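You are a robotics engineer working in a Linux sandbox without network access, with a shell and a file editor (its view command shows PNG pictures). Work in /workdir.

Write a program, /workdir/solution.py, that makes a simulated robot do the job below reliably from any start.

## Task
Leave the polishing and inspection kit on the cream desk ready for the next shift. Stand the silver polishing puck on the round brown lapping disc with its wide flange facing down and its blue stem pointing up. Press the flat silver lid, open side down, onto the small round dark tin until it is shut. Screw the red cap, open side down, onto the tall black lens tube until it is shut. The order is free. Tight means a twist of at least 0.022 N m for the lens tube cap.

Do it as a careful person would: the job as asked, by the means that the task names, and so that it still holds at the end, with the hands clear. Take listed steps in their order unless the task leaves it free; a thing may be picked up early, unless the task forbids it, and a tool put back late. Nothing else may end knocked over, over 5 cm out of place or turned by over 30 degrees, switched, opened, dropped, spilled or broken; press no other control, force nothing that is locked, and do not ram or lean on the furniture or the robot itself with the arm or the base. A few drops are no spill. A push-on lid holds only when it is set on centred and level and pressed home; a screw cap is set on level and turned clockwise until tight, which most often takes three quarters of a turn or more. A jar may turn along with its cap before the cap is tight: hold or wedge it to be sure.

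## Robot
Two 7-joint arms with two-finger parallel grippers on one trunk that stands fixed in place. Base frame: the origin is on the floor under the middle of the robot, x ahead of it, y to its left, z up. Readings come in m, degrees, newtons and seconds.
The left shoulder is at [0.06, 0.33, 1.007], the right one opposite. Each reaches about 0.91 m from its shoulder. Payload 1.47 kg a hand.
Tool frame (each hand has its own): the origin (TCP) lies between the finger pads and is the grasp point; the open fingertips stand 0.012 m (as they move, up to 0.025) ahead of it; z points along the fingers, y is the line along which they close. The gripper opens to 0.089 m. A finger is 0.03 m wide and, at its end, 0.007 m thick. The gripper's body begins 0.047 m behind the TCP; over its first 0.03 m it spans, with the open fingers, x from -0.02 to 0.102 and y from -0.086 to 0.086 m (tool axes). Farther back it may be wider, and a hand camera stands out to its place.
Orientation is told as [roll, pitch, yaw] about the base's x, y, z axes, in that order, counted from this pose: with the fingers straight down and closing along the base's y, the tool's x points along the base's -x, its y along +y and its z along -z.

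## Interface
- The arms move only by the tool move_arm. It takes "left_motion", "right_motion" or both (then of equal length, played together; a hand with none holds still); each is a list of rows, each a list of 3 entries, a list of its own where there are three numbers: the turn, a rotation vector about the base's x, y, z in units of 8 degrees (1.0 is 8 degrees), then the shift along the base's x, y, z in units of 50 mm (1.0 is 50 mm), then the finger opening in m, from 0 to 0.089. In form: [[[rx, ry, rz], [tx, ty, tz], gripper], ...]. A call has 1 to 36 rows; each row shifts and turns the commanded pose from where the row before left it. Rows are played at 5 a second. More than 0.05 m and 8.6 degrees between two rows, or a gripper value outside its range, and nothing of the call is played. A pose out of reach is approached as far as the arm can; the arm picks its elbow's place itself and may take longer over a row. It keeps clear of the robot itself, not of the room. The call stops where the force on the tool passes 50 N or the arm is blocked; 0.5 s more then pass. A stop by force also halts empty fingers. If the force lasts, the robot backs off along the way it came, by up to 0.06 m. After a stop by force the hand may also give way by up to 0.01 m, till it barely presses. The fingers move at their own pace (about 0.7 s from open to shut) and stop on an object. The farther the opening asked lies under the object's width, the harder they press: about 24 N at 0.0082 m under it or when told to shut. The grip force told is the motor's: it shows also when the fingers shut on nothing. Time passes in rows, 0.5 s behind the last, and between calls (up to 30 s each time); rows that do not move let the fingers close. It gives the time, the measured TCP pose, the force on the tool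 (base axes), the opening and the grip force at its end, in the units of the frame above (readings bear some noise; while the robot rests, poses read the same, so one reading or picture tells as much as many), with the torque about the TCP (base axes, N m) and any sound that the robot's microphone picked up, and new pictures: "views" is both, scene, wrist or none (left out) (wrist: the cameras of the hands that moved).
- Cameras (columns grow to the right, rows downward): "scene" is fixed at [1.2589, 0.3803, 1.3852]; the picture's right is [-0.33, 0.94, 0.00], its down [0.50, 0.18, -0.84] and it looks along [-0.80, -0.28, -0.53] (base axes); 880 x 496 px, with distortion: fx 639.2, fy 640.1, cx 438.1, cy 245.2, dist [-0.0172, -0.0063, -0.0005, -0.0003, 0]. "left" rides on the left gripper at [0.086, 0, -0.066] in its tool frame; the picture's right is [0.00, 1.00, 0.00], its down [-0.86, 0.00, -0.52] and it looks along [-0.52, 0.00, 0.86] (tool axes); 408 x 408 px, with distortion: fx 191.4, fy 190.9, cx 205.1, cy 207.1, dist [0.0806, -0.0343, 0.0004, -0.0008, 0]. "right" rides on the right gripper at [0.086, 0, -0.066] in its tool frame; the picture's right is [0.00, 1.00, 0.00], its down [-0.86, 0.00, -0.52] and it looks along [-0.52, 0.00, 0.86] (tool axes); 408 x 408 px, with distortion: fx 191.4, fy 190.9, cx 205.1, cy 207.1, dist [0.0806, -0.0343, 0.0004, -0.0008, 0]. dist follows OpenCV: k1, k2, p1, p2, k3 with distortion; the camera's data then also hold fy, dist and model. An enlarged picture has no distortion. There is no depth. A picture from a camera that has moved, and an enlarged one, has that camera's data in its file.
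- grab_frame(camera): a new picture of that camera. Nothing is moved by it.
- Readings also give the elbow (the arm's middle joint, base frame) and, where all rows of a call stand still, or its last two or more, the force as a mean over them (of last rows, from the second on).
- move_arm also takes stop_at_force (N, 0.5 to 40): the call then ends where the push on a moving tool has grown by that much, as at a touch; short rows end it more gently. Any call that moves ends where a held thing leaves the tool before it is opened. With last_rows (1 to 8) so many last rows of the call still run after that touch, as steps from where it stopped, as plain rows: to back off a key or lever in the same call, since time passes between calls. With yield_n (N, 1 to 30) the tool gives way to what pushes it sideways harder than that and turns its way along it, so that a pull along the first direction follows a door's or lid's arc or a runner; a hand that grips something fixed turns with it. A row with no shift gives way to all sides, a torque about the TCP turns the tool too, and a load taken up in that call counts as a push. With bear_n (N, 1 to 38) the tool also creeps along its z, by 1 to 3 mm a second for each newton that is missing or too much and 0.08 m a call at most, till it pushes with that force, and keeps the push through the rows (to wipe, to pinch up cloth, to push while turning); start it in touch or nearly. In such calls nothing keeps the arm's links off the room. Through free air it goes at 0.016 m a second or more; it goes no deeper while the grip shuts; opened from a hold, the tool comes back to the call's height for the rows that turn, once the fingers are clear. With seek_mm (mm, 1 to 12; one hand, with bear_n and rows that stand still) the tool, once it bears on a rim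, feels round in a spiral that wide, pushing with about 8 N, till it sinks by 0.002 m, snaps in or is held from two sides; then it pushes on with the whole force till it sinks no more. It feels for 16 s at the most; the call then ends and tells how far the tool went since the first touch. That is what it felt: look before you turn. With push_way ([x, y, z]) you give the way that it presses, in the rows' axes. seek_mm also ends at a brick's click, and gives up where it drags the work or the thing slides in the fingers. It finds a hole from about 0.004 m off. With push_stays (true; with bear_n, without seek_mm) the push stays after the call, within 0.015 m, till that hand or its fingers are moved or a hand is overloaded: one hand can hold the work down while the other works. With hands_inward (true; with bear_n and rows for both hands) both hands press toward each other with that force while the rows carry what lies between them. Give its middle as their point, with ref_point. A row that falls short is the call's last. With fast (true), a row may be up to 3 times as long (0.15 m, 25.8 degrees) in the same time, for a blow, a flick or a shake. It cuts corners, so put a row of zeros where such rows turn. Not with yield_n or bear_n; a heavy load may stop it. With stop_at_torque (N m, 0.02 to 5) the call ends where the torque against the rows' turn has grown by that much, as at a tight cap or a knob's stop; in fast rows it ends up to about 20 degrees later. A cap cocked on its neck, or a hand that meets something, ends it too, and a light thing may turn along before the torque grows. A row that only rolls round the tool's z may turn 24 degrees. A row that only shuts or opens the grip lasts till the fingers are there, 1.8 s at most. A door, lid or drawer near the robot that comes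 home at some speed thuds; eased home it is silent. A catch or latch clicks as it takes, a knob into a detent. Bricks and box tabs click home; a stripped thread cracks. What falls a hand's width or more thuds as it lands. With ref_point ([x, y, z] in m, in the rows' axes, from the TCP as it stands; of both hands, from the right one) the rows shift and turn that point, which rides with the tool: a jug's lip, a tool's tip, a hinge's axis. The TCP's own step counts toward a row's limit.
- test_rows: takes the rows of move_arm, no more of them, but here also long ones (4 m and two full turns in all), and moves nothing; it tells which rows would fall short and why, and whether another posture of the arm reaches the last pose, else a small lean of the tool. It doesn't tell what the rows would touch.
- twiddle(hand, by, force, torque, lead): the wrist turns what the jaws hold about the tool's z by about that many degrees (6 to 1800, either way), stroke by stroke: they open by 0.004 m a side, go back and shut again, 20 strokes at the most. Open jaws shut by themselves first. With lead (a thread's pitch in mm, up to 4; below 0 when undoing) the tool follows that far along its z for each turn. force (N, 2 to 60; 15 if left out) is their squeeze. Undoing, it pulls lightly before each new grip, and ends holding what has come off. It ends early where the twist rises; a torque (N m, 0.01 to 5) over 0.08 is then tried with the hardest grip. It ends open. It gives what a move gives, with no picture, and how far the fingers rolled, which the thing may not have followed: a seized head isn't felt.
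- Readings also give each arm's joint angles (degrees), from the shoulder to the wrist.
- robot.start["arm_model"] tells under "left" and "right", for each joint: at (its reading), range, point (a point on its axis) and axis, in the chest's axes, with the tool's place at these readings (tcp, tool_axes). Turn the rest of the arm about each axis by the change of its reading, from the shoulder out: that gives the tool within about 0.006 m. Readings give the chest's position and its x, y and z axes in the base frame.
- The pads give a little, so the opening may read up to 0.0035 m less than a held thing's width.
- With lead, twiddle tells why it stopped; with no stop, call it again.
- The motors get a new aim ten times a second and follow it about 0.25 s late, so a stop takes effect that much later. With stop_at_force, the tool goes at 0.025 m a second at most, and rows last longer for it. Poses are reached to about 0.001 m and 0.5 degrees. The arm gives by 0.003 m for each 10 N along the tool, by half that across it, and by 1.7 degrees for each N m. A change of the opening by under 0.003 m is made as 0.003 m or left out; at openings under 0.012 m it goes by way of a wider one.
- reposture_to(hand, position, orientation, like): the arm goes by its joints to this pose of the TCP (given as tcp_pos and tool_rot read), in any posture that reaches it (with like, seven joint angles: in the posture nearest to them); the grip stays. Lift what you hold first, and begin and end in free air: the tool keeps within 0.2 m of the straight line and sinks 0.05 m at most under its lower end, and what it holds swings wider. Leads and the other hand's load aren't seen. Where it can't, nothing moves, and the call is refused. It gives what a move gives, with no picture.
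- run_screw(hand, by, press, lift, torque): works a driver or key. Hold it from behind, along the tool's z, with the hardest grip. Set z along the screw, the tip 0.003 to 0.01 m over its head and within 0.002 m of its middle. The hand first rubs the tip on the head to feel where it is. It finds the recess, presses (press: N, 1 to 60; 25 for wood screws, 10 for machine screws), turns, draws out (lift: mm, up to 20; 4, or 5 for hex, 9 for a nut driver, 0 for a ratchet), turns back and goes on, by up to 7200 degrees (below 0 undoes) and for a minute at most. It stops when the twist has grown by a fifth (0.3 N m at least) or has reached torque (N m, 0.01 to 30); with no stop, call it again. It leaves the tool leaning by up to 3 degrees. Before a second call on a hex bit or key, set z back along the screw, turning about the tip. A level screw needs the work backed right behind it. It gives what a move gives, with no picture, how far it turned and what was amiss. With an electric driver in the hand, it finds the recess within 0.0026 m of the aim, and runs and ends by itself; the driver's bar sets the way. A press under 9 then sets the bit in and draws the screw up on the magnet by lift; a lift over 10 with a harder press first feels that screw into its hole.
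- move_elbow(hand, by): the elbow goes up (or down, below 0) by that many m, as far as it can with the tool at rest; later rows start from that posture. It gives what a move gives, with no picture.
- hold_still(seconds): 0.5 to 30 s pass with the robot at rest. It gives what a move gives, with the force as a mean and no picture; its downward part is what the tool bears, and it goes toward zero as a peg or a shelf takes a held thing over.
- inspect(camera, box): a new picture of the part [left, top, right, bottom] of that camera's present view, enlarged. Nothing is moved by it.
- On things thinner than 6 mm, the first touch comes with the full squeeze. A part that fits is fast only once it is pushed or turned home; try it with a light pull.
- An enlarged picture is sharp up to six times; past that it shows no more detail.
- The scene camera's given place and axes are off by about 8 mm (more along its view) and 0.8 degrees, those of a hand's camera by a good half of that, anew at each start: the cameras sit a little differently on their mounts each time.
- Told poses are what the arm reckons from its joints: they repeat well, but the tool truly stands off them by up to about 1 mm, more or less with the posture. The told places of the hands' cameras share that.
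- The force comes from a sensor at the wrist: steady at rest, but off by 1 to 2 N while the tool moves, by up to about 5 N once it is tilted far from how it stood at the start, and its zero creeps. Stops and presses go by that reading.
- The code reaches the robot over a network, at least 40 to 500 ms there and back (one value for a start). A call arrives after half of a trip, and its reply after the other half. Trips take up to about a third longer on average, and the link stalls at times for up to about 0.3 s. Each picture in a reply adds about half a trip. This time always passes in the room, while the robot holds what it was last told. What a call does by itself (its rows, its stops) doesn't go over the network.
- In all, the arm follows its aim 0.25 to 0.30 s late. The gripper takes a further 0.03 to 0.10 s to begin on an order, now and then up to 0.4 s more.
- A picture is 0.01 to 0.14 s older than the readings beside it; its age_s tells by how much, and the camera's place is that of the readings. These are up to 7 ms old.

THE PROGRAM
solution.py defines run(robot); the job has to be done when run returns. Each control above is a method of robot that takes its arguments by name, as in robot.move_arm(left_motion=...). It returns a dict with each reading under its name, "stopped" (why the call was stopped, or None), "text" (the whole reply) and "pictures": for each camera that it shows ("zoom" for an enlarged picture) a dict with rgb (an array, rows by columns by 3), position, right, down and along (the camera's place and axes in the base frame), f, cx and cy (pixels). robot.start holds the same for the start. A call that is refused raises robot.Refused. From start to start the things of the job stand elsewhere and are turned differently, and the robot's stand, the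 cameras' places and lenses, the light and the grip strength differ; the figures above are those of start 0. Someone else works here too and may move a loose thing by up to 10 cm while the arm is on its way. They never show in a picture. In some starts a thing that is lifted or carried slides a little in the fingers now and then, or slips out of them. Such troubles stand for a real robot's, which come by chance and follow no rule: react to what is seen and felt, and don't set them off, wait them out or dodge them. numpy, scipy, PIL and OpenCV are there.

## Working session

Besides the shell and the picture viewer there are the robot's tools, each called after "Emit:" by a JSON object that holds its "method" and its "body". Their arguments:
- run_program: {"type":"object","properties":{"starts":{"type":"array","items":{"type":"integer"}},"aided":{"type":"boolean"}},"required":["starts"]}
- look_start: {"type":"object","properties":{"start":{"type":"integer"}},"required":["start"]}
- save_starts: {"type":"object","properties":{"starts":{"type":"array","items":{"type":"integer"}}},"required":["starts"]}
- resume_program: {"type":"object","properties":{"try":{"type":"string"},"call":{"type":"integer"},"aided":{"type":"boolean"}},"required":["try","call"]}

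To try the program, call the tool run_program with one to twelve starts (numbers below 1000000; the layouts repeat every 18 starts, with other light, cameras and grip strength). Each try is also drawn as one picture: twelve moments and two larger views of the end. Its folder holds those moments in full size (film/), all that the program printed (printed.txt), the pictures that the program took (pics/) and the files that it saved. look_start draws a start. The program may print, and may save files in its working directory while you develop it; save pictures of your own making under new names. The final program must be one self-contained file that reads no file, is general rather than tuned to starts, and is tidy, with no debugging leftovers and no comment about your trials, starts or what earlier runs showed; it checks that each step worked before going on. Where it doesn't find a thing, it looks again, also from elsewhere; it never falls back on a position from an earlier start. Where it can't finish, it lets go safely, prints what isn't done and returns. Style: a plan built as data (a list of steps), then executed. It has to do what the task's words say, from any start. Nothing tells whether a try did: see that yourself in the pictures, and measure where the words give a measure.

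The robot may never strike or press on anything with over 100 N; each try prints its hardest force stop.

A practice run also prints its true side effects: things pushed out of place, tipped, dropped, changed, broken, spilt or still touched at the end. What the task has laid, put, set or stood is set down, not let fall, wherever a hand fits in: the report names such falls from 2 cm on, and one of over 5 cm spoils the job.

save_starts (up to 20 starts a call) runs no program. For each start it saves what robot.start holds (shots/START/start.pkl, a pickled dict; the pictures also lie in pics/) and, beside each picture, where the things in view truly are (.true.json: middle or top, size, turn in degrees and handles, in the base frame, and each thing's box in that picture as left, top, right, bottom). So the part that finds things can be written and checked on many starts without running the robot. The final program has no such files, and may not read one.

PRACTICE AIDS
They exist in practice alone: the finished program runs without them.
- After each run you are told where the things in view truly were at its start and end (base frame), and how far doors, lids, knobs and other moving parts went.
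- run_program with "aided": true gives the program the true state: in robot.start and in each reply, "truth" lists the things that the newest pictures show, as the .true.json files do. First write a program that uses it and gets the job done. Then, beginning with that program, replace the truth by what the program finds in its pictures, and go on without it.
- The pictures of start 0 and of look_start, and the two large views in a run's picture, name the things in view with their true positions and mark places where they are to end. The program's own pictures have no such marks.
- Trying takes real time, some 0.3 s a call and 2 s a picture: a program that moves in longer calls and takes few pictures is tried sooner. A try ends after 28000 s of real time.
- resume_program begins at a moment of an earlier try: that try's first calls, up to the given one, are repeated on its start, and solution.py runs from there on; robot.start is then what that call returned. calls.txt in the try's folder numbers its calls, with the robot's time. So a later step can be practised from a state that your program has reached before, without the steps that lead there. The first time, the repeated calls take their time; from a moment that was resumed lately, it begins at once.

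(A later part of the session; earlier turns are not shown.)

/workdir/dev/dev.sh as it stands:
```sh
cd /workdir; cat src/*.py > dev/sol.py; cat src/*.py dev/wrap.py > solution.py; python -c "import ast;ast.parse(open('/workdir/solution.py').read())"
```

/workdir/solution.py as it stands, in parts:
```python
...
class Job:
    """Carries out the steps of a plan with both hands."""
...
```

Emit:
{"method": "run_program", "body": {"starts": [152,153,154,155,156,157,158,159,160,161,162,163]}}

```text
start 152: the program ran to its end; ended at 414 s after 213 calls; force stops 0; side effects: none; picture: runs/042_start152/film.png
truly, at the start (base frame, m): polishing puck middle [0.781, 0.188, 0.771], turned 65.0 degrees; lapping disc middle [0.655, 0.137, 0.752], turned 109.0 degrees; gel tin middle [0.679, -0.192, 0.758], turned 111.0 degrees; extra long lens tube middle [0.563, -0.364, 0.8], turned -42.0 degrees; mounted lens middle [0.6, 0.503, 0.756], turned -90.0 degrees; spare amplifier middle [0.62, 0.89, 1.03], turned -108.0 degrees; stereo microscope power button middle [0.633, 0.433, 0.778], slid to -0.0 (shut 0.0, open 0.002); microscope head middle [0.762, 0.363, 1.02], slid to 0.0238 (shut 0.0, open 0.024); spare lamp supply middle [0.62, 0.89, 0.85], turned -108.0 degrees; lens tube cap middle [0.57, -0.252, 0.756], turned -90.0 degrees; stereo microscope middle [0.766, 0.363, 0.916], turned -90.0 degrees; gel tin lid middle [0.58, -0.072, 0.752], turned -90.0 degrees; lens case middle [0.655, -0.343, 0.761], turned -90.0 degrees
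truly, at the end (base frame, m): polishing puck middle [0.655, 0.138, 0.775], turned 58.0 degrees; lapping disc middle [0.655, 0.137, 0.752], turned 109.0 degrees; gel tin middle [0.679, -0.191, 0.758], turned 112.0 degrees; extra long lens tube middle [0.561, -0.362, 0.8], turned -53.0 degrees; lens tube cap middle [0.561, -0.362, 0.856], turned -128.0 degrees; mounted lens middle [0.6, 0.503, 0.756], turned -90.0 degrees; microscope head middle [0.762, 0.363, 1.02], slid to 0.0238 (shut 0.0, open 0.024); parts box middle [0.672, -0.464, 0.8], turned -96.0 degrees; microscope zoom knob middle [0.786, 0.41, 1.01], turned to 0.0 degrees (shut 0.0, open 120.0); lens case middle [0.655, -0.343, 0.761], turned -90.0 degrees
truly, parts that move: stereo microscope power button slides from 0 (shut) to 2 (open) mm: -0 at the start, -0 to -0 on the way, -0 at the end; microscope head slides from 0 (shut) to 24 (open) mm: 23.8 at the start, 23.8 to 23.8 on the way, 23.8 at the end; microscope zoom knob turns from 0 (shut) to 120 (open) degrees: 0 at the start, 0 to 0 on the way, 0 at the end; microscope focus knob turns from 0 (shut) to 300 (open) degrees: 297.5 at the start, 297.5 to 297.5 on the way, 297.5 at the end
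done: press the lid onto the tin
done: screw the cap onto the lens tube
done: stand the puck on the lapping disc

start 153: the program ran to its end; ended at 437 s after 244 calls; force stops 0; side effects: none; picture: runs/042_start153/film.png
truly, at the start (base frame, m): polishing puck middle [0.618, 0.178, 0.771], turned -87.0 degrees; lapping disc middle [0.547, 0.27, 0.752], turned -84.0 degrees; gel tin middle [0.583, 0.118, 0.758], turned 99.0 degrees; extra long lens tube middle [0.63, -0.147, 0.8], turned -19.0 degrees; gel tin lid middle [0.58, -0.133, 0.752], turned -90.0 degrees; lens tube cap middle [0.57, -0.313, 0.756], turned -90.0 degrees; lens case middle [0.655, -0.403, 0.761], turned -90.0 degrees; parts box middle [0.76, -0.113, 0.775], turned -90.0 degrees
truly, at the end (base frame, m): polishing puck middle [0.547, 0.269, 0.775], turned -128.0 degrees; lapping disc middle [0.547, 0.27, 0.752], turned -84.0 degrees; gel tin middle [0.585, 0.118, 0.758], turned 99.0 degrees; extra long lens tube middle [0.632, -0.15, 0.8], turned -35.0 degrees; mounted lens middle [0.6, 0.503, 0.756], turned -90.0 degrees; microscope head middle [0.762, 0.363, 1.02], slid to 0.0238 (shut 0.0, open 0.024); parts box middle [0.672, -0.524, 0.8], turned -96.0 degrees; microscope zoom knob middle [0.786, 0.41, 1.01], turned to 0.0 degrees (shut 0.0, open 120.0); lens case middle [0.655, -0.403, 0.761], turned -90.0 degrees
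truly, parts that move: microscope head slides from 0 (shut) to 24 (open) mm: 23.8 at the start, 23.8 to 23.8 on the way, 23.8 at the end; microscope zoom knob turns from 0 (shut) to 120 (open) degrees: 0 at the start, 0 to 0 on the way, 0 at the end; stereo microscope power button slides from 0 (shut) to 2 (open) mm: -0 at the start, -0 to -0 on the way, -0 at the end
done: press the lid onto the tin
done: screw the cap onto the lens tube
done: stand the puck on the lapping disc

start 154: the program ran to its end; ended at 409 s after 218 calls; force stops 0; side effects: none; picture: runs/042_start154/film.png
truly, at the start (base frame, m): polishing puck middle [0.748, 0.187, 0.771], turned -175.0 degrees; lapping disc middle [0.593, 0.055, 0.752], turned 15.0 degrees; gel tin middle [0.713, -0.176, 0.758], turned 174.0 degrees; extra long lens tube middle [0.563, -0.401, 0.8], turned 78.0 degrees; lens tube cap middle [0.641, -0.35, 0.756], turned -90.0 degrees; mounted lens middle [0.6, 0.503, 0.756], turned -90.0 degrees; stereo microscope power button middle [0.633, 0.433, 0.778], slid to -0.0 (shut 0.0, open 0.002); microscope head middle [0.762, 0.363, 1.02], slid to 0.0238 (shut 0.0, open 0.024); lens case middle [0.726, -0.441, 0.761], turned -90.0 degrees; parts box middle [0.743, -0.562, 0.8], turned -96.0 degrees; spare amplifier middle [0.62, 0.89, 1.03], turned -108.0 degrees; gel tin lid middle [0.651, -0.17, 0.752], turned -90.0 degrees
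truly, at the end (base frame, m): polishing puck middle [0.594, 0.055, 0.775], turned -159.0 degrees; lapping disc middle [0.593, 0.055, 0.752], turned 15.0 degrees; gel tin middle [0.713, -0.177, 0.758], turned 174.0 degrees; extra long lens tube middle [0.565, -0.399, 0.8], turned 58.0 degrees; lens tube cap middle [0.565, -0.399, 0.856], turned -117.0 degrees; mounted lens middle [0.6, 0.503, 0.756], turned -90.0 degrees; microscope head middle [0.762, 0.363, 1.02], slid to 0.0238 (shut 0.0, open 0.024); microscope zoom knob middle [0.786, 0.41, 1.01], turned to 0.0 degrees (shut 0.0, open 120.0); parts box middle [0.743, -0.562, 0.8], turned -96.0 degrees
truly, parts that move: stereo microscope power button slides from 0 (shut) to 2 (open) mm: -0 at the start, -0 to -0 on the way, -0 at the end; microscope head slides from 0 (shut) to 24 (open) mm: 23.8 at the start, 23.8 to 23.8 on the way, 23.8 at the end; microscope zoom knob turns from 0 (shut) to 120 (open) degrees: 0 at the start, 0 to 0 on the way, 0 at the end; microscope focus knob turns from 0 (shut) to 300 (open) degrees: 297.5 at the start, 297.5 to 297.5 on the way, 297.5 at the end
done: press the lid onto the tin
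done: screw the cap onto the lens tube
done: stand the puck on the lapping disc

start 155: the program ran to its end; ended at 414 s after 215 calls; force stops 0; side effects: none; picture: runs/042_start155/film.png
truly, at the start (base frame, m): polishing puck middle [0.653, 0.17, 0.771], turned -6.0 degrees; lapping disc middle [0.788, 0.181, 0.752], turned 12.0 degrees; gel tin middle [0.6, 0.001, 0.758], turned -29.0 degrees; extra long lens tube middle [0.52, -0.156, 0.8], turned -99.0 degrees; gel tin lid middle [0.636, -0.17, 0.752], turned -90.0 degrees; spare lamp supply current dial middle [0.444, 0.863, 0.848], turned to 0.0 degrees (shut 0.0, open 180.0); lens tube cap middle [0.626, -0.35, 0.756], turned -90.0 degrees; mounted lens middle [0.6, 0.503, 0.756], turned -90.0 degrees; spare amplifier middle [0.62, 0.89, 1.03], turned -108.0 degrees; stereo microscope power button middle [0.633, 0.433, 0.778], slid to -0.0 (shut 0.0, open 0.002); microscope head middle [0.762, 0.363, 1.02], slid to 0.0238 (shut 0.0, open 0.024); microscope zoom knob middle [0.786, 0.41, 1.01], turned to 0.0 degrees (shut 0.0, open 120.0)
truly, at the end (base frame, m): polishing puck middle [0.789, 0.181, 0.775], turned -3.0 degrees; lapping disc middle [0.788, 0.181, 0.752], turned 12.0 degrees; gel tin middle [0.6, 0.002, 0.758], turned -28.0 degrees; extra long lens tube middle [0.52, -0.152, 0.8], turned -116.0 degrees; mounted lens middle [0.6, 0.503, 0.756], turned -90.0 degrees; microscope head middle [0.762, 0.363, 1.02], slid to 0.0238 (shut 0.0, open 0.024); microscope zoom knob middle [0.786, 0.41, 1.01], turned to 0.0 degrees (shut 0.0, open 120.0); lens tube cap middle [0.52, -0.152, 0.856], turned -82.0 degrees; parts box middle [0.728, -0.562, 0.8],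 turned -96.0 degrees; lens case middle [0.711, -0.441, 0.761], turned -90.0 degrees
truly, parts that move: spare lamp supply current dial turns from 0 (shut) to 180 (open) degrees: 0 at the start, 0 to 0 on the way, 0 at the end; stereo microscope power button slides from 0 (shut) to 2 (open) mm: -0 at the start, -0 to -0 on the way, -0 at the end; microscope head slides from 0 (shut) to 24 (open) mm: 23.8 at the start, 23.8 to 23.8 on the way, 23.8 at the end; microscope zoom knob turns from 0 (shut) to 120 (open) degrees: 0 at the start, 0 to 0 on the way, 0 at the end; microscope focus knob turns from 0 (shut) to 300 (open) degrees: 297.5 at the start, 297.5 to 297.5 on the way, 297.5 at the end
done: press the lid onto the tin
done: screw the cap onto the lens tube
done: stand the puck on the lapping disc

start 156: the program ran to its end; ended at 377 s after 212 calls; force stops 0; side effects: none; picture: runs/042_start156/film.png
truly, at the start (base frame, m): polishing puck middle [0.694, 0.179, 0.771], turned 157.0 degrees; lapping disc middle [0.566, 0.105, 0.752], turned 73.0 degrees; gel tin middle [0.656, -0.234, 0.758], turned -154.0 degrees; extra long lens tube middle [0.555, -0.168, 0.8], turned 78.0 degrees; mounted lens middle [0.6, 0.503, 0.756], turned -90.0 degrees; spare amplifier middle [0.62, 0.89, 1.03], turned -108.0 degrees; stereo microscope power button middle [0.633, 0.433, 0.778], slid to -0.0 (shut 0.0, open 0.002); spare lamp supply middle [0.62, 0.89, 0.85], turned -108.0 degrees; microscope zoom knob middle [0.786, 0.41, 1.01], turned to 0.0 degrees (shut 0.0, open 120.0); microscope head middle [0.762, 0.363, 1.02], slid to 0.0238 (shut 0.0, open 0.024); lens tube cap middle [0.57, -0.273, 0.756], turned -90.0 degrees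; gel tin lid middle [0.58, -0.093, 0.752], turned -90.0 degrees; stereo microscope middle [0.766, 0.363, 0.916], turned -90.0 degrees; lens case middle [0.655, -0.364, 0.761], turned -90.0 degrees
truly, at the end (base frame, m): polishing puck middle [0.566, 0.105, 0.775], turned 166.0 degrees; lapping disc middle [0.566, 0.105, 0.752], turned 73.0 degrees; gel tin middle [0.657, -0.233, 0.758], turned -154.0 degrees; extra long lens tube middle [0.559, -0.166, 0.8], turned 66.0 degrees; mounted lens middle [0.6, 0.503, 0.756], turned -90.0 degrees; microscope head middle [0.762, 0.363, 1.02], slid to 0.0238 (shut 0.0, open 0.024); parts box middle [0.672, -0.484, 0.8], turned -96.0 degrees; microscope zoom knob middle [0.786, 0.41, 1.01], turned to 0.0 degrees (shut 0.0, open 120.0); lens tube cap middle [0.559, -0.166, 0.856], turned -59.0 degrees; lens case middle [0.655, -0.364, 0.761], turned -90.0 degrees
truly, parts that move: stereo microscope power button slides from 0 (shut) to 2 (open) mm: -0 at the start, -0 to -0 on the way, -0 at the end; microscope zoom knob turns from 0 (shut) to 120 (open) degrees: 0 at the start, 0 to 0 on the way, 0 at the end; microscope head slides from 0 (shut) to 24 (open) mm: 23.8 at the start, 23.8 to 23.8 on the way, 23.8 at the end; microscope focus knob turns from 0 (shut) to 300 (open) degrees: 297.5 at the start, 297.5 to 297.5 on the way, 297.5 at the end
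done: press the lid onto the tin
done: screw the cap onto the lens tube
done: stand the puck on the lapping disc

start 157: the program ran to its end; ended at 446 s after 229 calls; force stops 0; side effects: none; picture: runs/042_start157/film.png
truly, at the start (base frame, m): polishing puck middle [0.771, 0.035, 0.771], turned -42.0 degrees; lapping disc middle [0.591, 0.089, 0.752], turned 107.0 degrees; gel tin middle [0.595, -0.072, 0.758], turned -152.0 degrees; extra long lens tube middle [0.64, -0.242, 0.8], turned 100.0 degrees; lens tube cap middle [0.57, -0.387, 0.756], turned -90.0 degrees; lens case middle [0.655, -0.477, 0.761], turned -90.0 degrees; mounted lens middle [0.6, 0.503, 0.756], turned -90.0 degrees; gel tin lid middle [0.58, -0.207, 0.752], turned -90.0 degrees; stereo microscope power button middle [0.633, 0.433, 0.778], slid to -0.0 (shut 0.0, open 0.002); parts box middle [0.672, -0.598, 0.8], turned -96.0 degrees; microscope head middle [0.762, 0.363, 1.02], slid to 0.0238 (shut 0.0, open 0.024); spare lamp supply current dial middle [0.444, 0.863, 0.848], turned to 0.0 degrees (shut 0.0, open 180.0); spare amplifier middle [0.62, 0.89, 1.03], turned -108.0 degrees; parts box middle [0.76, -0.187, 0.775], turned -90.0 degrees
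truly, at the end (base frame, m): polishing puck middle [0.59, 0.087, 0.775], turned -44.0 degrees; lapping disc middle [0.591, 0.089, 0.752], turned 107.0 degrees; gel tin middle [0.595, -0.072, 0.758], turned -152.0 degrees; extra long lens tube middle [0.639, -0.252, 0.8], turned 80.0 degrees; mounted lens middle [0.6, 0.503, 0.756], turned -90.0 degrees; microscope head middle [0.762, 0.363, 1.02], slid to 0.0238 (shut 0.0, open 0.024); microscope zoom knob middle [0.786, 0.41, 1.01], turned to 0.0 degrees (shut 0.0, open 120.0); parts box middle [0.672, -0.598, 0.8], turned -96.0 degrees; lens tube cap middle [0.639, -0.252, 0.856], turned -99.0 degrees; lens case middle [0.655, -0.477, 0.761], turned -90.0 degrees
truly, parts that move: stereo microscope power button slides from 0 (shut) to 2 (open) mm: -0 at the start, -0 to -0 on the way, -0 at the end; microscope head slides from 0 (shut) to 24 (open) mm: 23.8 at the start, 23.8 to 23.8 on the way, 23.8 at the end; spare lamp supply current dial turns from 0 (shut) to 180 (open) degrees: 0 at the start, 0 to 0 on the way, 0 at the end; microscope zoom knob turns from 0 (shut) to 120 (open) degrees: 0 at the start, 0 to 0 on the way, 0 at the end; microscope focus knob turns from 0 (shut) to 300 (open) degrees: 297.5 at the start, 297.5 to 297.5 on the way, 297.5 at the end
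done: press the lid onto the tin
done: screw the cap onto the lens tube
done: stand the puck on the lapping disc

start 158: the program ran to its end; ended at 791 s after 361 calls; force stops 0; side effects: none; picture: runs/042_start158/film.png
truly, at the start (base frame, m): polishing puck middle [0.586, 0.3, 0.771], turned -7.0 degrees; lapping disc middle [0.675, 0.165, 0.752], turned 123.0 degrees; gel tin middle [0.545, 0.062, 0.758], turned -105.0 degrees; extra long lens tube middle [0.729, -0.329, 0.8], turned -145.0 degrees; lens tube cap middle [0.57, -0.239, 0.756], turned -90.0 degrees; lens case middle [0.655, -0.33, 0.761], turned -90.0 degrees; gel tin lid middle [0.58, -0.059, 0.752], turned -90.0 degrees; parts box middle [0.672, -0.451, 0.8], turned -96.0 degrees; microscope head middle [0.762, 0.363, 1.02], slid to 0.0238 (shut 0.0, open 0.024); parts box middle [0.76, -0.039, 0.775], turned -90.0 degrees; stereo microscope power button middle [0.633, 0.433, 0.778], slid to -0.0 (shut 0.0, open 0.002)
truly, at the end (base frame, m): polishing puck middle [0.676, 0.164, 0.775], turned -75.0 degrees; lapping disc middle [0.675, 0.165, 0.752], turned 123.0 degrees; gel tin middle [0.545, 0.061, 0.758], turned -104.0 degrees; extra long lens tube middle [0.73, -0.329, 0.8], turned -166.0 degrees; mounted lens middle [0.6, 0.503, 0.756], turned -90.0 degrees; microscope head middle [0.762, 0.363, 1.02], slid to 0.0238 (shut 0.0, open 0.024); parts box middle [0.672, -0.451, 0.8], turned -96.0 degrees; microscope zoom knob middle [0.786, 0.41, 1.01], turned to 0.0 degrees (shut 0.0, open 120.0); lens tube cap middle [0.73, -0.329, 0.856], turned -117.0 degrees; lens case middle [0.655, -0.33, 0.761], turned -90.0 degrees; spare lamp supply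 current dial middle [0.444, 0.863, 0.848], turned to 0.0 degrees (shut 0.0, open 180.0)
truly, parts that move: microscope head slides from 0 (shut) to 24 (open) mm: 23.8 at the start, 23.8 to 23.8 on the way, 23.8 at the end; stereo microscope power button slides from 0 (shut) to 2 (open) mm: -0 at the start, -0 to -0 on the way, -0 at the end; microscope zoom knob turns from 0 (shut) to 120 (open) degrees: 0 at the start, 0 to 0 on the way, 0 at the end; microscope focus knob turns from 0 (shut) to 300 (open) degrees: 297.5 at the start, 297.5 to 297.5 on the way, 297.5 at the end; spare lamp supply current dial turns from 0 (shut) to 180 (open) degrees: 0 at the start, 0 to 0 on the way, 0 at the end
done: press the lid onto the tin
done: screw the cap onto the lens tube
trouble while trying to stand the puck on the lapping disc: the puck is not where it was expected
trouble while trying to stand the puck on the lapping disc: the puck slipped out of the fingers
trouble while trying to stand the puck on the lapping disc: the puck slipped out of the fingers
done: stand the puck on the lapping disc

start 159: the program ran to its end; ended at 377 s after 210 calls; force stops 0; side effects: none; picture: runs/042_start159/film.png
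truly, at the start (base frame, m): polishing puck middle [0.649, 0.14, 0.771], turned 1.0 degrees; lapping disc middle [0.756, 0.155, 0.752], turned 173.0 degrees; gel tin middle [0.597, -0.027, 0.758], turned 74.0 degrees; extra long lens tube middle [0.591, -0.212, 0.8], turned 10.0 degrees; gel tin lid middle [0.539, -0.17, 0.752], turned -90.0 degrees; lens tube cap middle [0.529, -0.35, 0.756], turned -90.0 degrees; microscope head middle [0.762, 0.363, 1.02], slid to 0.0238 (shut 0.0, open 0.024); lens case middle [0.614, -0.441, 0.761], turned -90.0 degrees; parts box middle [0.719, -0.15, 0.775], turned -90.0 degrees
truly, at the end (base frame, m): polishing puck middle [0.756, 0.155, 0.775], turned 4.0 degrees; lapping disc middle [0.756, 0.155, 0.752], turned 173.0 degrees; gel tin middle [0.596, -0.027, 0.758], turned 74.0 degrees; extra long lens tube middle [0.593, -0.21, 0.8], turned 6.0 degrees; parts box middle [0.631, -0.562, 0.8], turned -96.0 degrees; mounted lens middle [0.6, 0.503, 0.756], turned -90.0 degrees; lens case middle [0.614, -0.441, 0.761], turned -90.0 degrees; microscope head middle [0.762, 0.363, 1.02], slid to 0.0238 (shut 0.0, open 0.024); microscope zoom knob middle [0.786, 0.41, 1.01], turned to 0.0 degrees (shut 0.0, open 120.0); lens tube cap middle [0.593, -0.21, 0.856], turned -82.0 degrees
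truly, parts that move: microscope head slides from 0 (shut) to 24 (open) mm: 23.8 at the start, 23.8 to 23.8 on the way, 23.8 at the end; stereo microscope power button slides from 0 (shut) to 2 (open) mm: -0 at the start, -0 to -0 on the way, -0 at the end; microscope zoom knob turns from 0 (shut) to 120 (open) degrees: 0 at the start, 0 to 0 on the way, 0 at the end
done: press the lid onto the tin
done: screw the cap onto the lens tube
done: stand the puck on the lapping disc

start 160: the program ran to its end; ended at 381 s after 212 calls; force stops 0; side effects: none; picture: runs/042_start160/film.png
truly, at the start (base frame, m): polishing puck middle [0.753, 0.151, 0.771], turned -35.0 degrees; lapping disc middle [0.635, 0.129, 0.752], turned -5.0 degrees; gel tin middle [0.627, -0.006, 0.758], turned 171.0 degrees; extra long lens tube middle [0.544, -0.163, 0.8], turned -109.0 degrees; spare lamp supply current dial middle [0.444, 0.863, 0.848], turned to 0.0 degrees (shut 0.0, open 180.0); spare amplifier middle [0.62, 0.89, 1.03], turned -108.0 degrees; mounted lens middle [0.6, 0.503, 0.756], turned -90.0 degrees; spare lamp supply middle [0.62, 0.89, 0.85], turned -108.0 degrees; stereo microscope power button middle [0.633, 0.433, 0.778], slid to -0.0 (shut 0.0, open 0.002); lens tube cap middle [0.57, -0.28, 0.756], turned -90.0 degrees; gel tin lid middle [0.58, -0.1, 0.752], turned -90.0 degrees; microscope head middle [0.762, 0.363, 1.02], slid to 0.0238 (shut 0.0, open 0.024); lens case middle [0.655, -0.371, 0.761], turned -90.0 degrees
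truly, at the end (base frame, m): polishing puck middle [0.636, 0.129, 0.775], turned -40.0 degrees; lapping disc middle [0.635, 0.129, 0.752], turned -5.0 degrees; gel tin middle [0.629, -0.007, 0.758], turned 172.0 degrees; extra long lens tube middle [0.549, -0.171, 0.8], turned -112.0 degrees; mounted lens middle [0.6, 0.503, 0.756], turned -90.0 degrees; microscope head middle [0.762, 0.363, 1.02], slid to 0.0238 (shut 0.0, open 0.024); parts box middle [0.672, -0.492, 0.8], turned -96.0 degrees; microscope zoom knob middle [0.786, 0.41, 1.01], turned to 0.0 degrees (shut 0.0, open 120.0); lens tube cap middle [0.549, -0.171, 0.856], turned -81.0 degrees; lens case middle [0.655, -0.371, 0.761], turned -90.0 degrees
truly, parts that move: spare lamp supply current dial turns from 0 (shut) to 180 (open) degrees: 0 at the start, 0 to 0 on the way, 0 at the end; stereo microscope power button slides from 0 (shut) to 2 (open) mm: -0 at the start, -0 to -0 on the way, -0 at the end; microscope head slides from 0 (shut) to 24 (open) mm: 23.8 at the start, 23.8 to 23.8 on the way, 23.8 at the end; microscope zoom knob turns from 0 (shut) to 120 (open) degrees: 0 at the start, 0 to 0 on the way, 0 at the end; microscope focus knob turns from 0 (shut) to 300 (open) degrees: 297.5 at the start, 297.5 to 297.5 on the way, 297.5 at the end
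done: press the lid onto the tin
done: screw the cap onto the lens tube
done: stand the puck on the lapping disc

start 161: the program ran to its end; ended at 685 s after 380 calls; force stops 0; side effects: none; picture: runs/042_start161/film.png
truly, at the start (base frame, m): polishing puck middle [0.695, -0.083, 0.771], turned -91.0 degrees; lapping disc middle [0.683, 0.131, 0.752], turned 159.0 degrees; gel tin middle [0.589, -0.107, 0.758], turned 88.0 degrees; extra long lens tube middle [0.673, -0.45, 0.8], turned -7.0 degrees; mounted lens middle [0.6, 0.503, 0.756], turned -90.0 degrees; stereo microscope power button middle [0.633, 0.433, 0.778], slid to -0.0 (shut 0.0, open 0.002); microscope zoom knob middle [0.786, 0.41, 1.01], turned to 0.0 degrees (shut 0.0, open 120.0); microscope head middle [0.762, 0.363, 1.02], slid to 0.0238 (shut 0.0, open 0.024); spare amplifier middle [0.62, 0.89, 1.03], turned -108.0 degrees; stereo microscope middle [0.766, 0.363, 0.916], turned -90.0 degrees; lens tube cap middle [0.67, -0.35, 0.756], turned -90.0 degrees; spare lamp supply middle [0.62, 0.89, 0.85], turned -108.0 degrees; gel tin lid middle [0.68, -0.17, 0.752], turned -90.0 degrees; microscope focus knob middle [0.866, 0.325, 0.9], turned to 297.5 degrees (shut 0.0, open 300.0); lens case middle [0.755, -0.441, 0.761], turned -90.0 degrees
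truly, at the end (base frame, m): polishing puck middle [0.684, 0.13, 0.775], turned -75.0 degrees; lapping disc middle [0.683, 0.131, 0.752], turned 159.0 degrees; gel tin middle [0.591, -0.104, 0.758], turned 88.0 degrees; extra long lens tube middle [0.671, -0.449, 0.8], turned -15.0 degrees; lens tube cap middle [0.671, -0.449, 0.856], turned -161.0 degrees; mounted lens middle [0.6, 0.503, 0.756], turned -90.0 degrees; microscope head middle [0.762, 0.363, 1.02], slid to 0.0238 (shut 0.0, open 0.024); microscope zoom knob middle [0.786, 0.41, 1.01], turned to 0.0 degrees (shut 0.0, open 120.0); spare lamp supply current dial middle [0.444, 0.863, 0.848], turned to 0.0 degrees (shut 0.0, open 180.0)
truly, parts that move: stereo microscope power button slides from 0 (shut) to 2 (open) mm: -0 at the start, -0 to -0 on the way, -0 at the end; microscope zoom knob turns from 0 (shut) to 120 (open) degrees: 0 at the start, 0 to 0 on the way, 0 at the end; microscope head slides from 0 (shut) to 24 (open) mm: 23.8 at the start, 23.8 to 23.8 on the way, 23.8 at the end; microscope focus knob turns from 0 (shut) to 300 (open) degrees: 297.5 at the start, 297.5 to 297.5 on the way, 297.5 at the end; spare lamp supply current dial turns from 0 (shut) to 180 (open) degrees: 0 at the start, 0 to 0 on the way, 0 at the end
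trouble while trying to press the lid onto the tin: the lid slipped out of the fingers
trouble while trying to screw the cap onto the lens tube: the cap slipped out of the fingers
done: stand the puck on the lapping disc
done: press the lid onto the tin
trouble while trying to screw the cap onto the lens tube: the cap slipped out of the fingers
done: screw the cap onto the lens tube

start 162: the program ran to its end; ended at 417 s after 239 calls; force stops 0; side effects: none; picture: runs/042_start162/film.png
truly, at the start (base frame, m): polishing puck middle [0.727, 0.172, 0.771], turned 160.0 degrees; lapping disc middle [0.556, 0.165, 0.752], turned 98.0 degrees; gel tin middle [0.657, 0.057, 0.758], turned -41.0 degrees; extra long lens tube middle [0.599, -0.352, 0.8], turned -142.0 degrees; mounted lens middle [0.6, 0.503, 0.756], turned -90.0 degrees; spare amplifier middle [0.62, 0.89, 1.03], turned -108.0 degrees; stereo microscope power button middle [0.633, 0.433, 0.778], slid to -0.0 (shut 0.0, open 0.002); gel tin lid middle [0.525, -0.17, 0.752], turned -90.0 degrees; lens tube cap middle [0.515, -0.35, 0.756], turned -90.0 degrees; microscope head middle [0.762, 0.363, 1.02], slid to 0.0238 (shut 0.0, open 0.024); spare lamp supply middle [0.62, 0.89, 0.85], turned -108.0 degrees; spare piezo box middle [0.62, 0.97, 1.15], turned -108.0 degrees; lens case middle [0.6, -0.441, 0.761], turned -90.0 degrees; stereo microscope middle [0.766, 0.363, 0.916], turned -90.0 degrees; parts box middle [0.705, -0.15, 0.775], turned -90.0 degrees
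truly, at the end (base frame, m): polishing puck middle [0.556, 0.165, 0.775], turned 155.0 degrees; lapping disc middle [0.556, 0.165, 0.752], turned 98.0 degrees; gel tin middle [0.658, 0.057, 0.758], turned -41.0 degrees; extra long lens tube middle [0.602, -0.35, 0.8], turned -162.0 degrees; lens tube cap middle [0.602, -0.35, 0.856], turned 114.0 degrees; parts box middle [0.617, -0.562, 0.8], turned -96.0 degrees; lens case middle [0.6, -0.441, 0.761], turned -90.0 degrees; mounted lens middle [0.6, 0.503, 0.756], turned -90.0 degrees; microscope head middle [0.762, 0.363, 1.02], slid to 0.0238 (shut 0.0, open 0.024); microscope zoom knob middle [0.786, 0.41, 1.01], turned to 0.0 degrees (shut 0.0, open 120.0)
truly, parts that move: stereo microscope power button slides from 0 (shut) to 2 (open) mm: -0 at the start, -0 to -0 on the way, -0 at the end; microscope head slides from 0 (shut) to 24 (open) mm: 23.8 at the start, 23.8 to 23.8 on the way, 23.8 at the end; microscope zoom knob turns from 0 (shut) to 120 (open) degrees: 0 at the start, 0 to 0 on the way, 0 at the end; microscope focus knob turns from 0 (shut) to 300 (open) degrees: 297.5 at the start, 297.5 to 297.5 on the way, 297.5 at the end
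done: press the lid onto the tin
done: screw the cap onto the lens tube
done: stand the puck on the lapping disc

start 163: the program ran to its end; ended at 806 s after 425 calls; force stops 0; side effects: none; picture: runs/042_start163/film.png
truly, at the start (base frame, m): polishing puck middle [0.784, 0.145, 0.771], turned -16.0 degrees; lapping disc middle [0.6, 0.134, 0.752], turned 26.0 degrees; gel tin middle [0.629, -0.114, 0.758], turned -2.0 degrees; extra long lens tube middle [0.53, -0.153, 0.8], turned 148.0 degrees; spare amplifier middle [0.62, 0.89, 1.03], turned -108.0 degrees; spare lamp supply current dial middle [0.444, 0.863, 0.848], turned to 0.0 degrees (shut 0.0, open 180.0); mounted lens middle [0.6, 0.503, 0.756], turned -90.0 degrees; spare lamp supply middle [0.62, 0.89, 0.85], turned -108.0 degrees; stereo microscope power button middle [0.633, 0.433, 0.778], slid to -0.0 (shut 0.0, open 0.002); microscope zoom knob middle [0.786, 0.41, 1.01], turned to 0.0 degrees (shut 0.0, open 120.0); microscope head middle [0.762, 0.363, 1.02], slid to 0.0238 (shut 0.0, open 0.024); gel tin lid middle [0.637, -0.17, 0.752], turned -90.0 degrees; lens tube cap middle [0.627, -0.35, 0.756], turned -90.0 degrees
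truly, at the end (base frame, m): polishing puck middle [0.6, 0.133, 0.775], turned -20.0 degrees; lapping disc middle [0.6, 0.134, 0.752], turned 26.0 degrees; gel tin middle [0.629, -0.115, 0.758], turned -2.0 degrees; extra long lens tube middle [0.542, -0.148, 0.8], turned 134.0 degrees; mounted lens middle [0.6, 0.503, 0.756], turned -90.0 degrees; microscope head middle [0.762, 0.363, 1.02], slid to 0.0238 (shut 0.0, open 0.024); microscope zoom knob middle [0.786, 0.41, 1.01], turned to 0.0 degrees (shut 0.0, open 120.0); lens tube cap middle [0.542, -0.148, 0.856], turned -83.0 degrees; parts box middle [0.729, -0.562, 0.8], turned -96.0 degrees; lens case middle [0.712, -0.441, 0.761], turned -90.0 degrees
truly, parts that move: spare lamp supply current dial turns from 0 (shut) to 180 (open) degrees: 0 at the start, 0 to 0 on the way, 0 at the end; stereo microscope power button slides from 0 (shut) to 2 (open) mm: -0 at the start, -0 to -0 on the way, -0 at the end; microscope zoom knob turns from 0 (shut) to 120 (open) degrees: 0 at the start, 0 to 0 on the way, 0 at the end; microscope head slides from 0 (shut) to 24 (open) mm: 23.8 at the start, 23.8 to 23.8 on the way, 23.8 at the end; microscope focus knob turns from 0 (shut) to 300 (open) degrees: 297.5 at the start, 297.5 to 297.5 on the way, 297.5 at the end
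done: press the lid onto the tin
trouble while trying to screw the cap onto the lens tube: the tube is not where it was expected
trouble while trying to stand the puck on the lapping disc: the puck slipped out of the fingers
done: screw the cap onto the lens tube
trouble while trying to stand the puck on the lapping disc: the puck is not where it was expected
trouble while trying to stand the puck on the lapping disc: the puck slipped out of the fingers
done: stand the puck on the lapping disc
```

```bash
cd /workdir && ls runs/042_start153 runs/042_start153/film | head -40; head -c 600 runs/042_start153/calls.txt; echo; tail -n 5 runs/042_start153/calls.txt | cut -c1-250; cat dev/last.sh; ls runs/042_start153/pics | tail -8
```

```text
runs/042_start153:
calls.txt
film
film.png
pics
printed.txt
solution.py

runs/042_start153/film:
00_0s.png
01_21s.png
02_38s.png
03_88s.png
04_105s.png
05_127s.png
06_153s.png
07_212s.png
08_252s.png
09_314s.png
10_376s.png
11_437s.png
1 0.8 s move_arm
2 1.8 s move_arm
3 3.8 s move_arm
4 7.8 s reposture_to
5 8.6 s move_arm
6 9.8 s move_arm
7 11.6 s move_arm
8 15.4 s reposture_to
9 17.5 s reposture_to
10 20.0 s move_arm
11 20.3 s grab_frame
12 21.5 s move_arm
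13 21.6 s grab_frame
14 22.9 s move_arm
15 23.0 s grab_frame
16 24.2 s move_arm
17 24.3 s grab_frame
18 25.6 s move_arm
19 25.7 s grab_frame
20 26.9 s move_arm
21 26.9 s grab_frame
22 28.3 s move_arm
23 28.3 s grab_frame
24 29.8 s move_arm
25 29.8 s grab_frame
26 32.0 s move_arm
27 34.2 s reposture_to
28 36.8 s move_arm
29 36.8 s grab_frame
30 38.0 s move_arm
31 38.1 s g
240 432.2 s move_arm
241 432.2 s inspect
242 432.4 s inspect
243 435.2 s move_arm
244 436.6 s reposture_to
ls -d /workdir/runs/* | tail -${1:-1}
257_zoom.json
257_zoom.png
266_zoom.json
266_zoom.png
275_zoom.json
275_zoom.png
276_zoom.json
276_zoom.png
```

View /workdir/runs/042_start153/film.png

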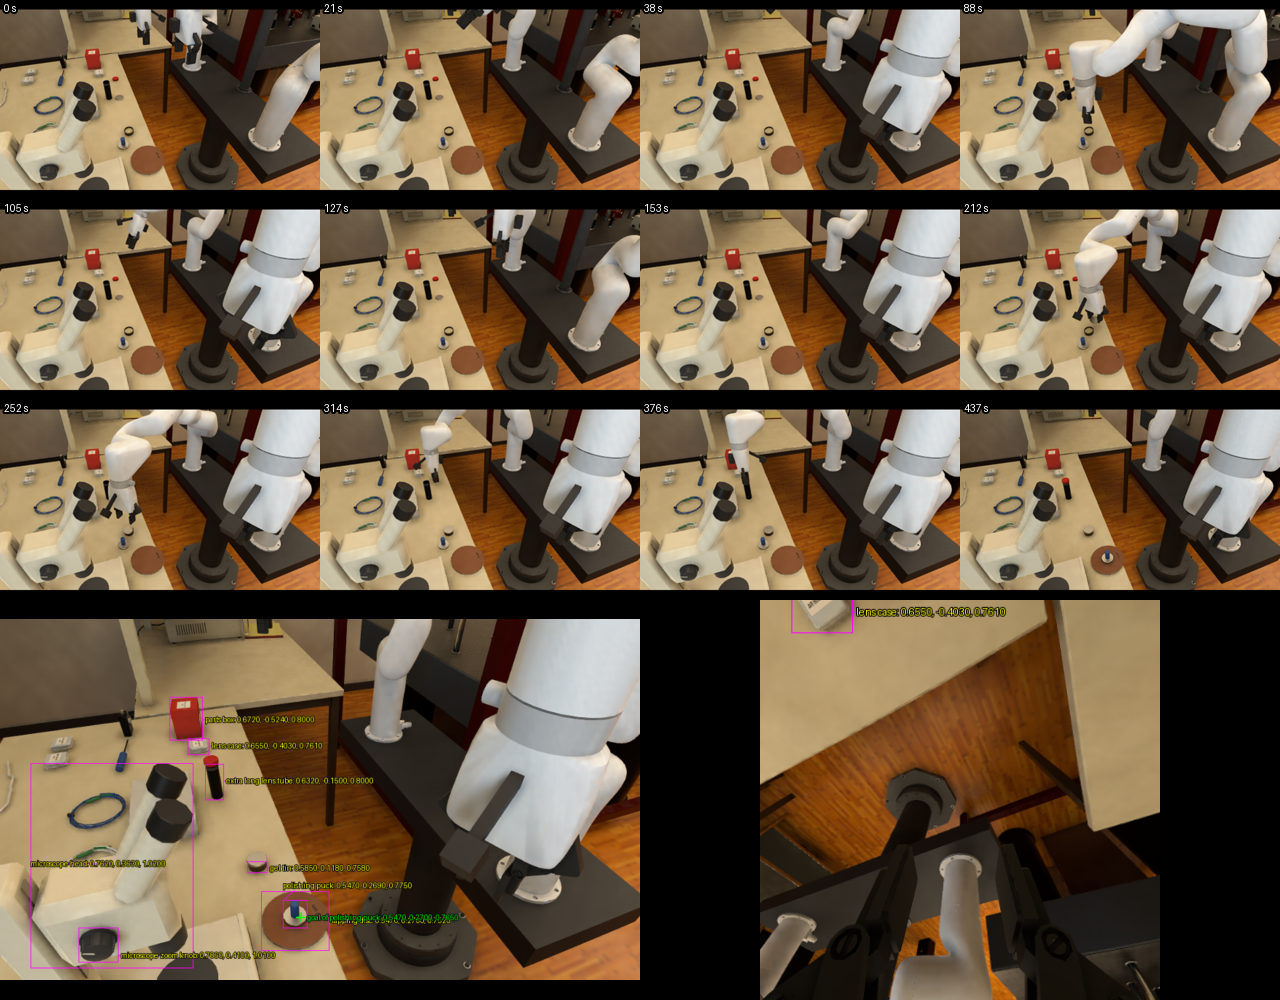

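```bash
cd /workdir && python3 - <<'E'
import glob, cv2, numpy as np
ims=[]
for s in range(152,164):
    f=cv2.imread(f'runs/042_start{s}/film.png')[620:980,0:640]
    g=cv2.imread(sorted(glob.glob(f'runs/042_start{s}/film/*.png'))[-1])
    g=cv2.resize(g,(660,372),interpolation=cv2.INTER_AREA)
    cv2.putText(g,str(s),(5,25),0,0.9,(0,255,255),2); ims.append(g)
cv2.imwrite('dev/end042.png',np.vstack([np.hstack(ims[i:i+3]) for i in range(0,12,3)]))
E
```

```text
(no output)
```

View /workdir/dev/end042.png

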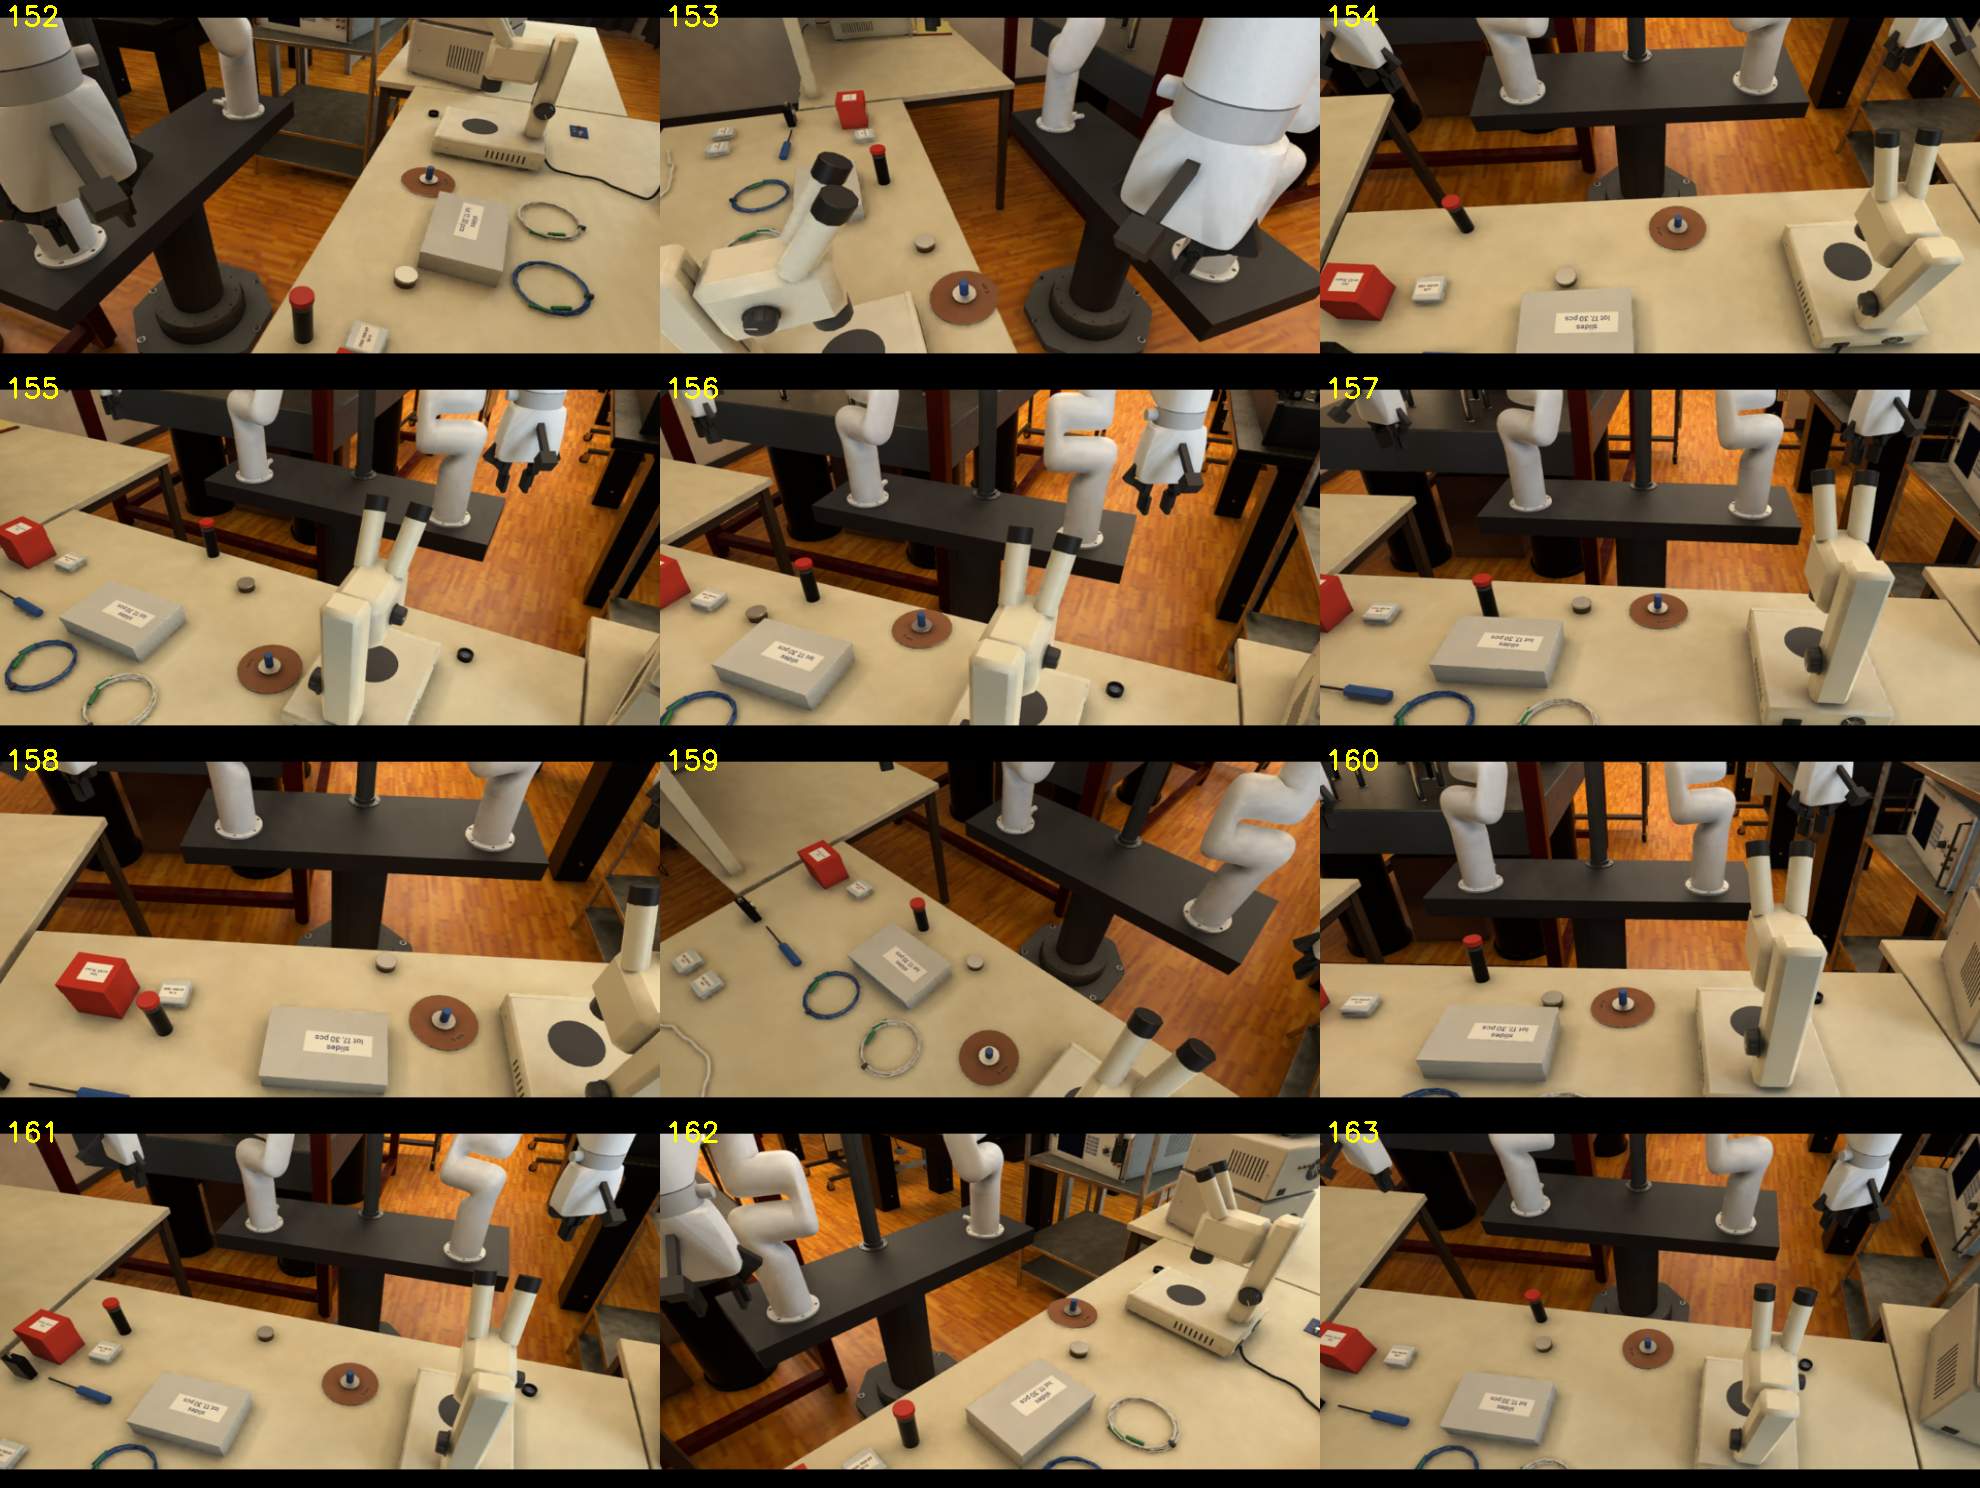

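```bash
cd /workdir && python3 - <<'E'
import glob, cv2, numpy as np, os
rows=[]
for s in (158,163):
    fs=sorted(glob.glob(f'runs/042_start{s}/pics/*_zoom.png'))[12:]
    ims=[]
    for f in fs:
        g=cv2.resize(cv2.imread(f),(150,150),interpolation=cv2.INTER_AREA)
        cv2.putText(g,f'{s}:'+os.path.basename(f)[:3],(2,14),0,0.45,(0,255,255),1); ims.append(g)
    while len(ims)%11: ims.append(np.zeros((150,150,3),np.uint8))
    rows+=[np.hstack(ims[i:i+11]) for i in range(0,len(ims),11)]
cv2.imwrite('dev/z042.png',np.vstack(rows))
E
```

```text
(no output)
```

View /workdir/dev/z042.png

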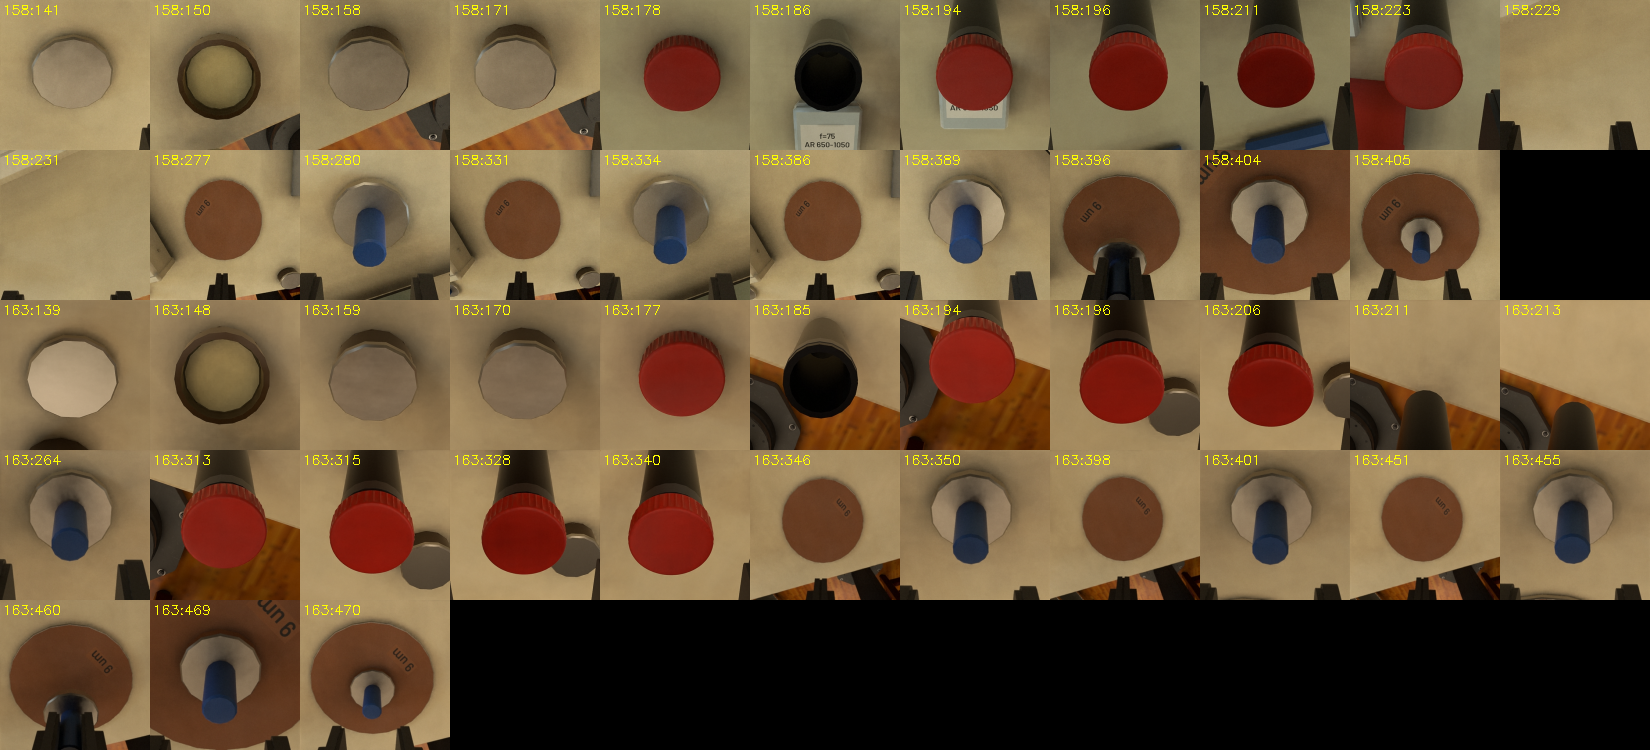

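```bash
cd /workdir && sed -n 176,200p runs/042_start163/calls.txt | tr '\n' '|'; echo; sh dev/dev.sh; cat >> solution.py <<'E'

_pf = Job.perform
def _p(s, step):
    if step.thing != 'puck': _pf(s, step)
Job.perform = _p
E
```

```text
176 330.6 s move_arm|177 332.9 s move_arm|178 334.4 s move_arm|179 336.4 s move_arm|180 336.6 s inspect|181 337.8 s move_arm|182 338.0 s inspect|183 339.9 s move_arm|184 347.8 s move_arm|185 356.2 s move_arm|186 357.5 s move_arm|187 360.2 s move_arm|188 362.6 s reposture_to|189 364.3 s reposture_to|190 366.6 s move_arm|191 366.8 s grab_frame|192 368.4 s move_arm|193 368.6 s grab_frame|194 370.0 s move_arm|195 370.1 s grab_frame|196 372.3 s move_arm|197 372.5 s grab_frame|198 374.0 s move_arm|199 374.2 s grab_frame|200 375.6 s move_arm|
```

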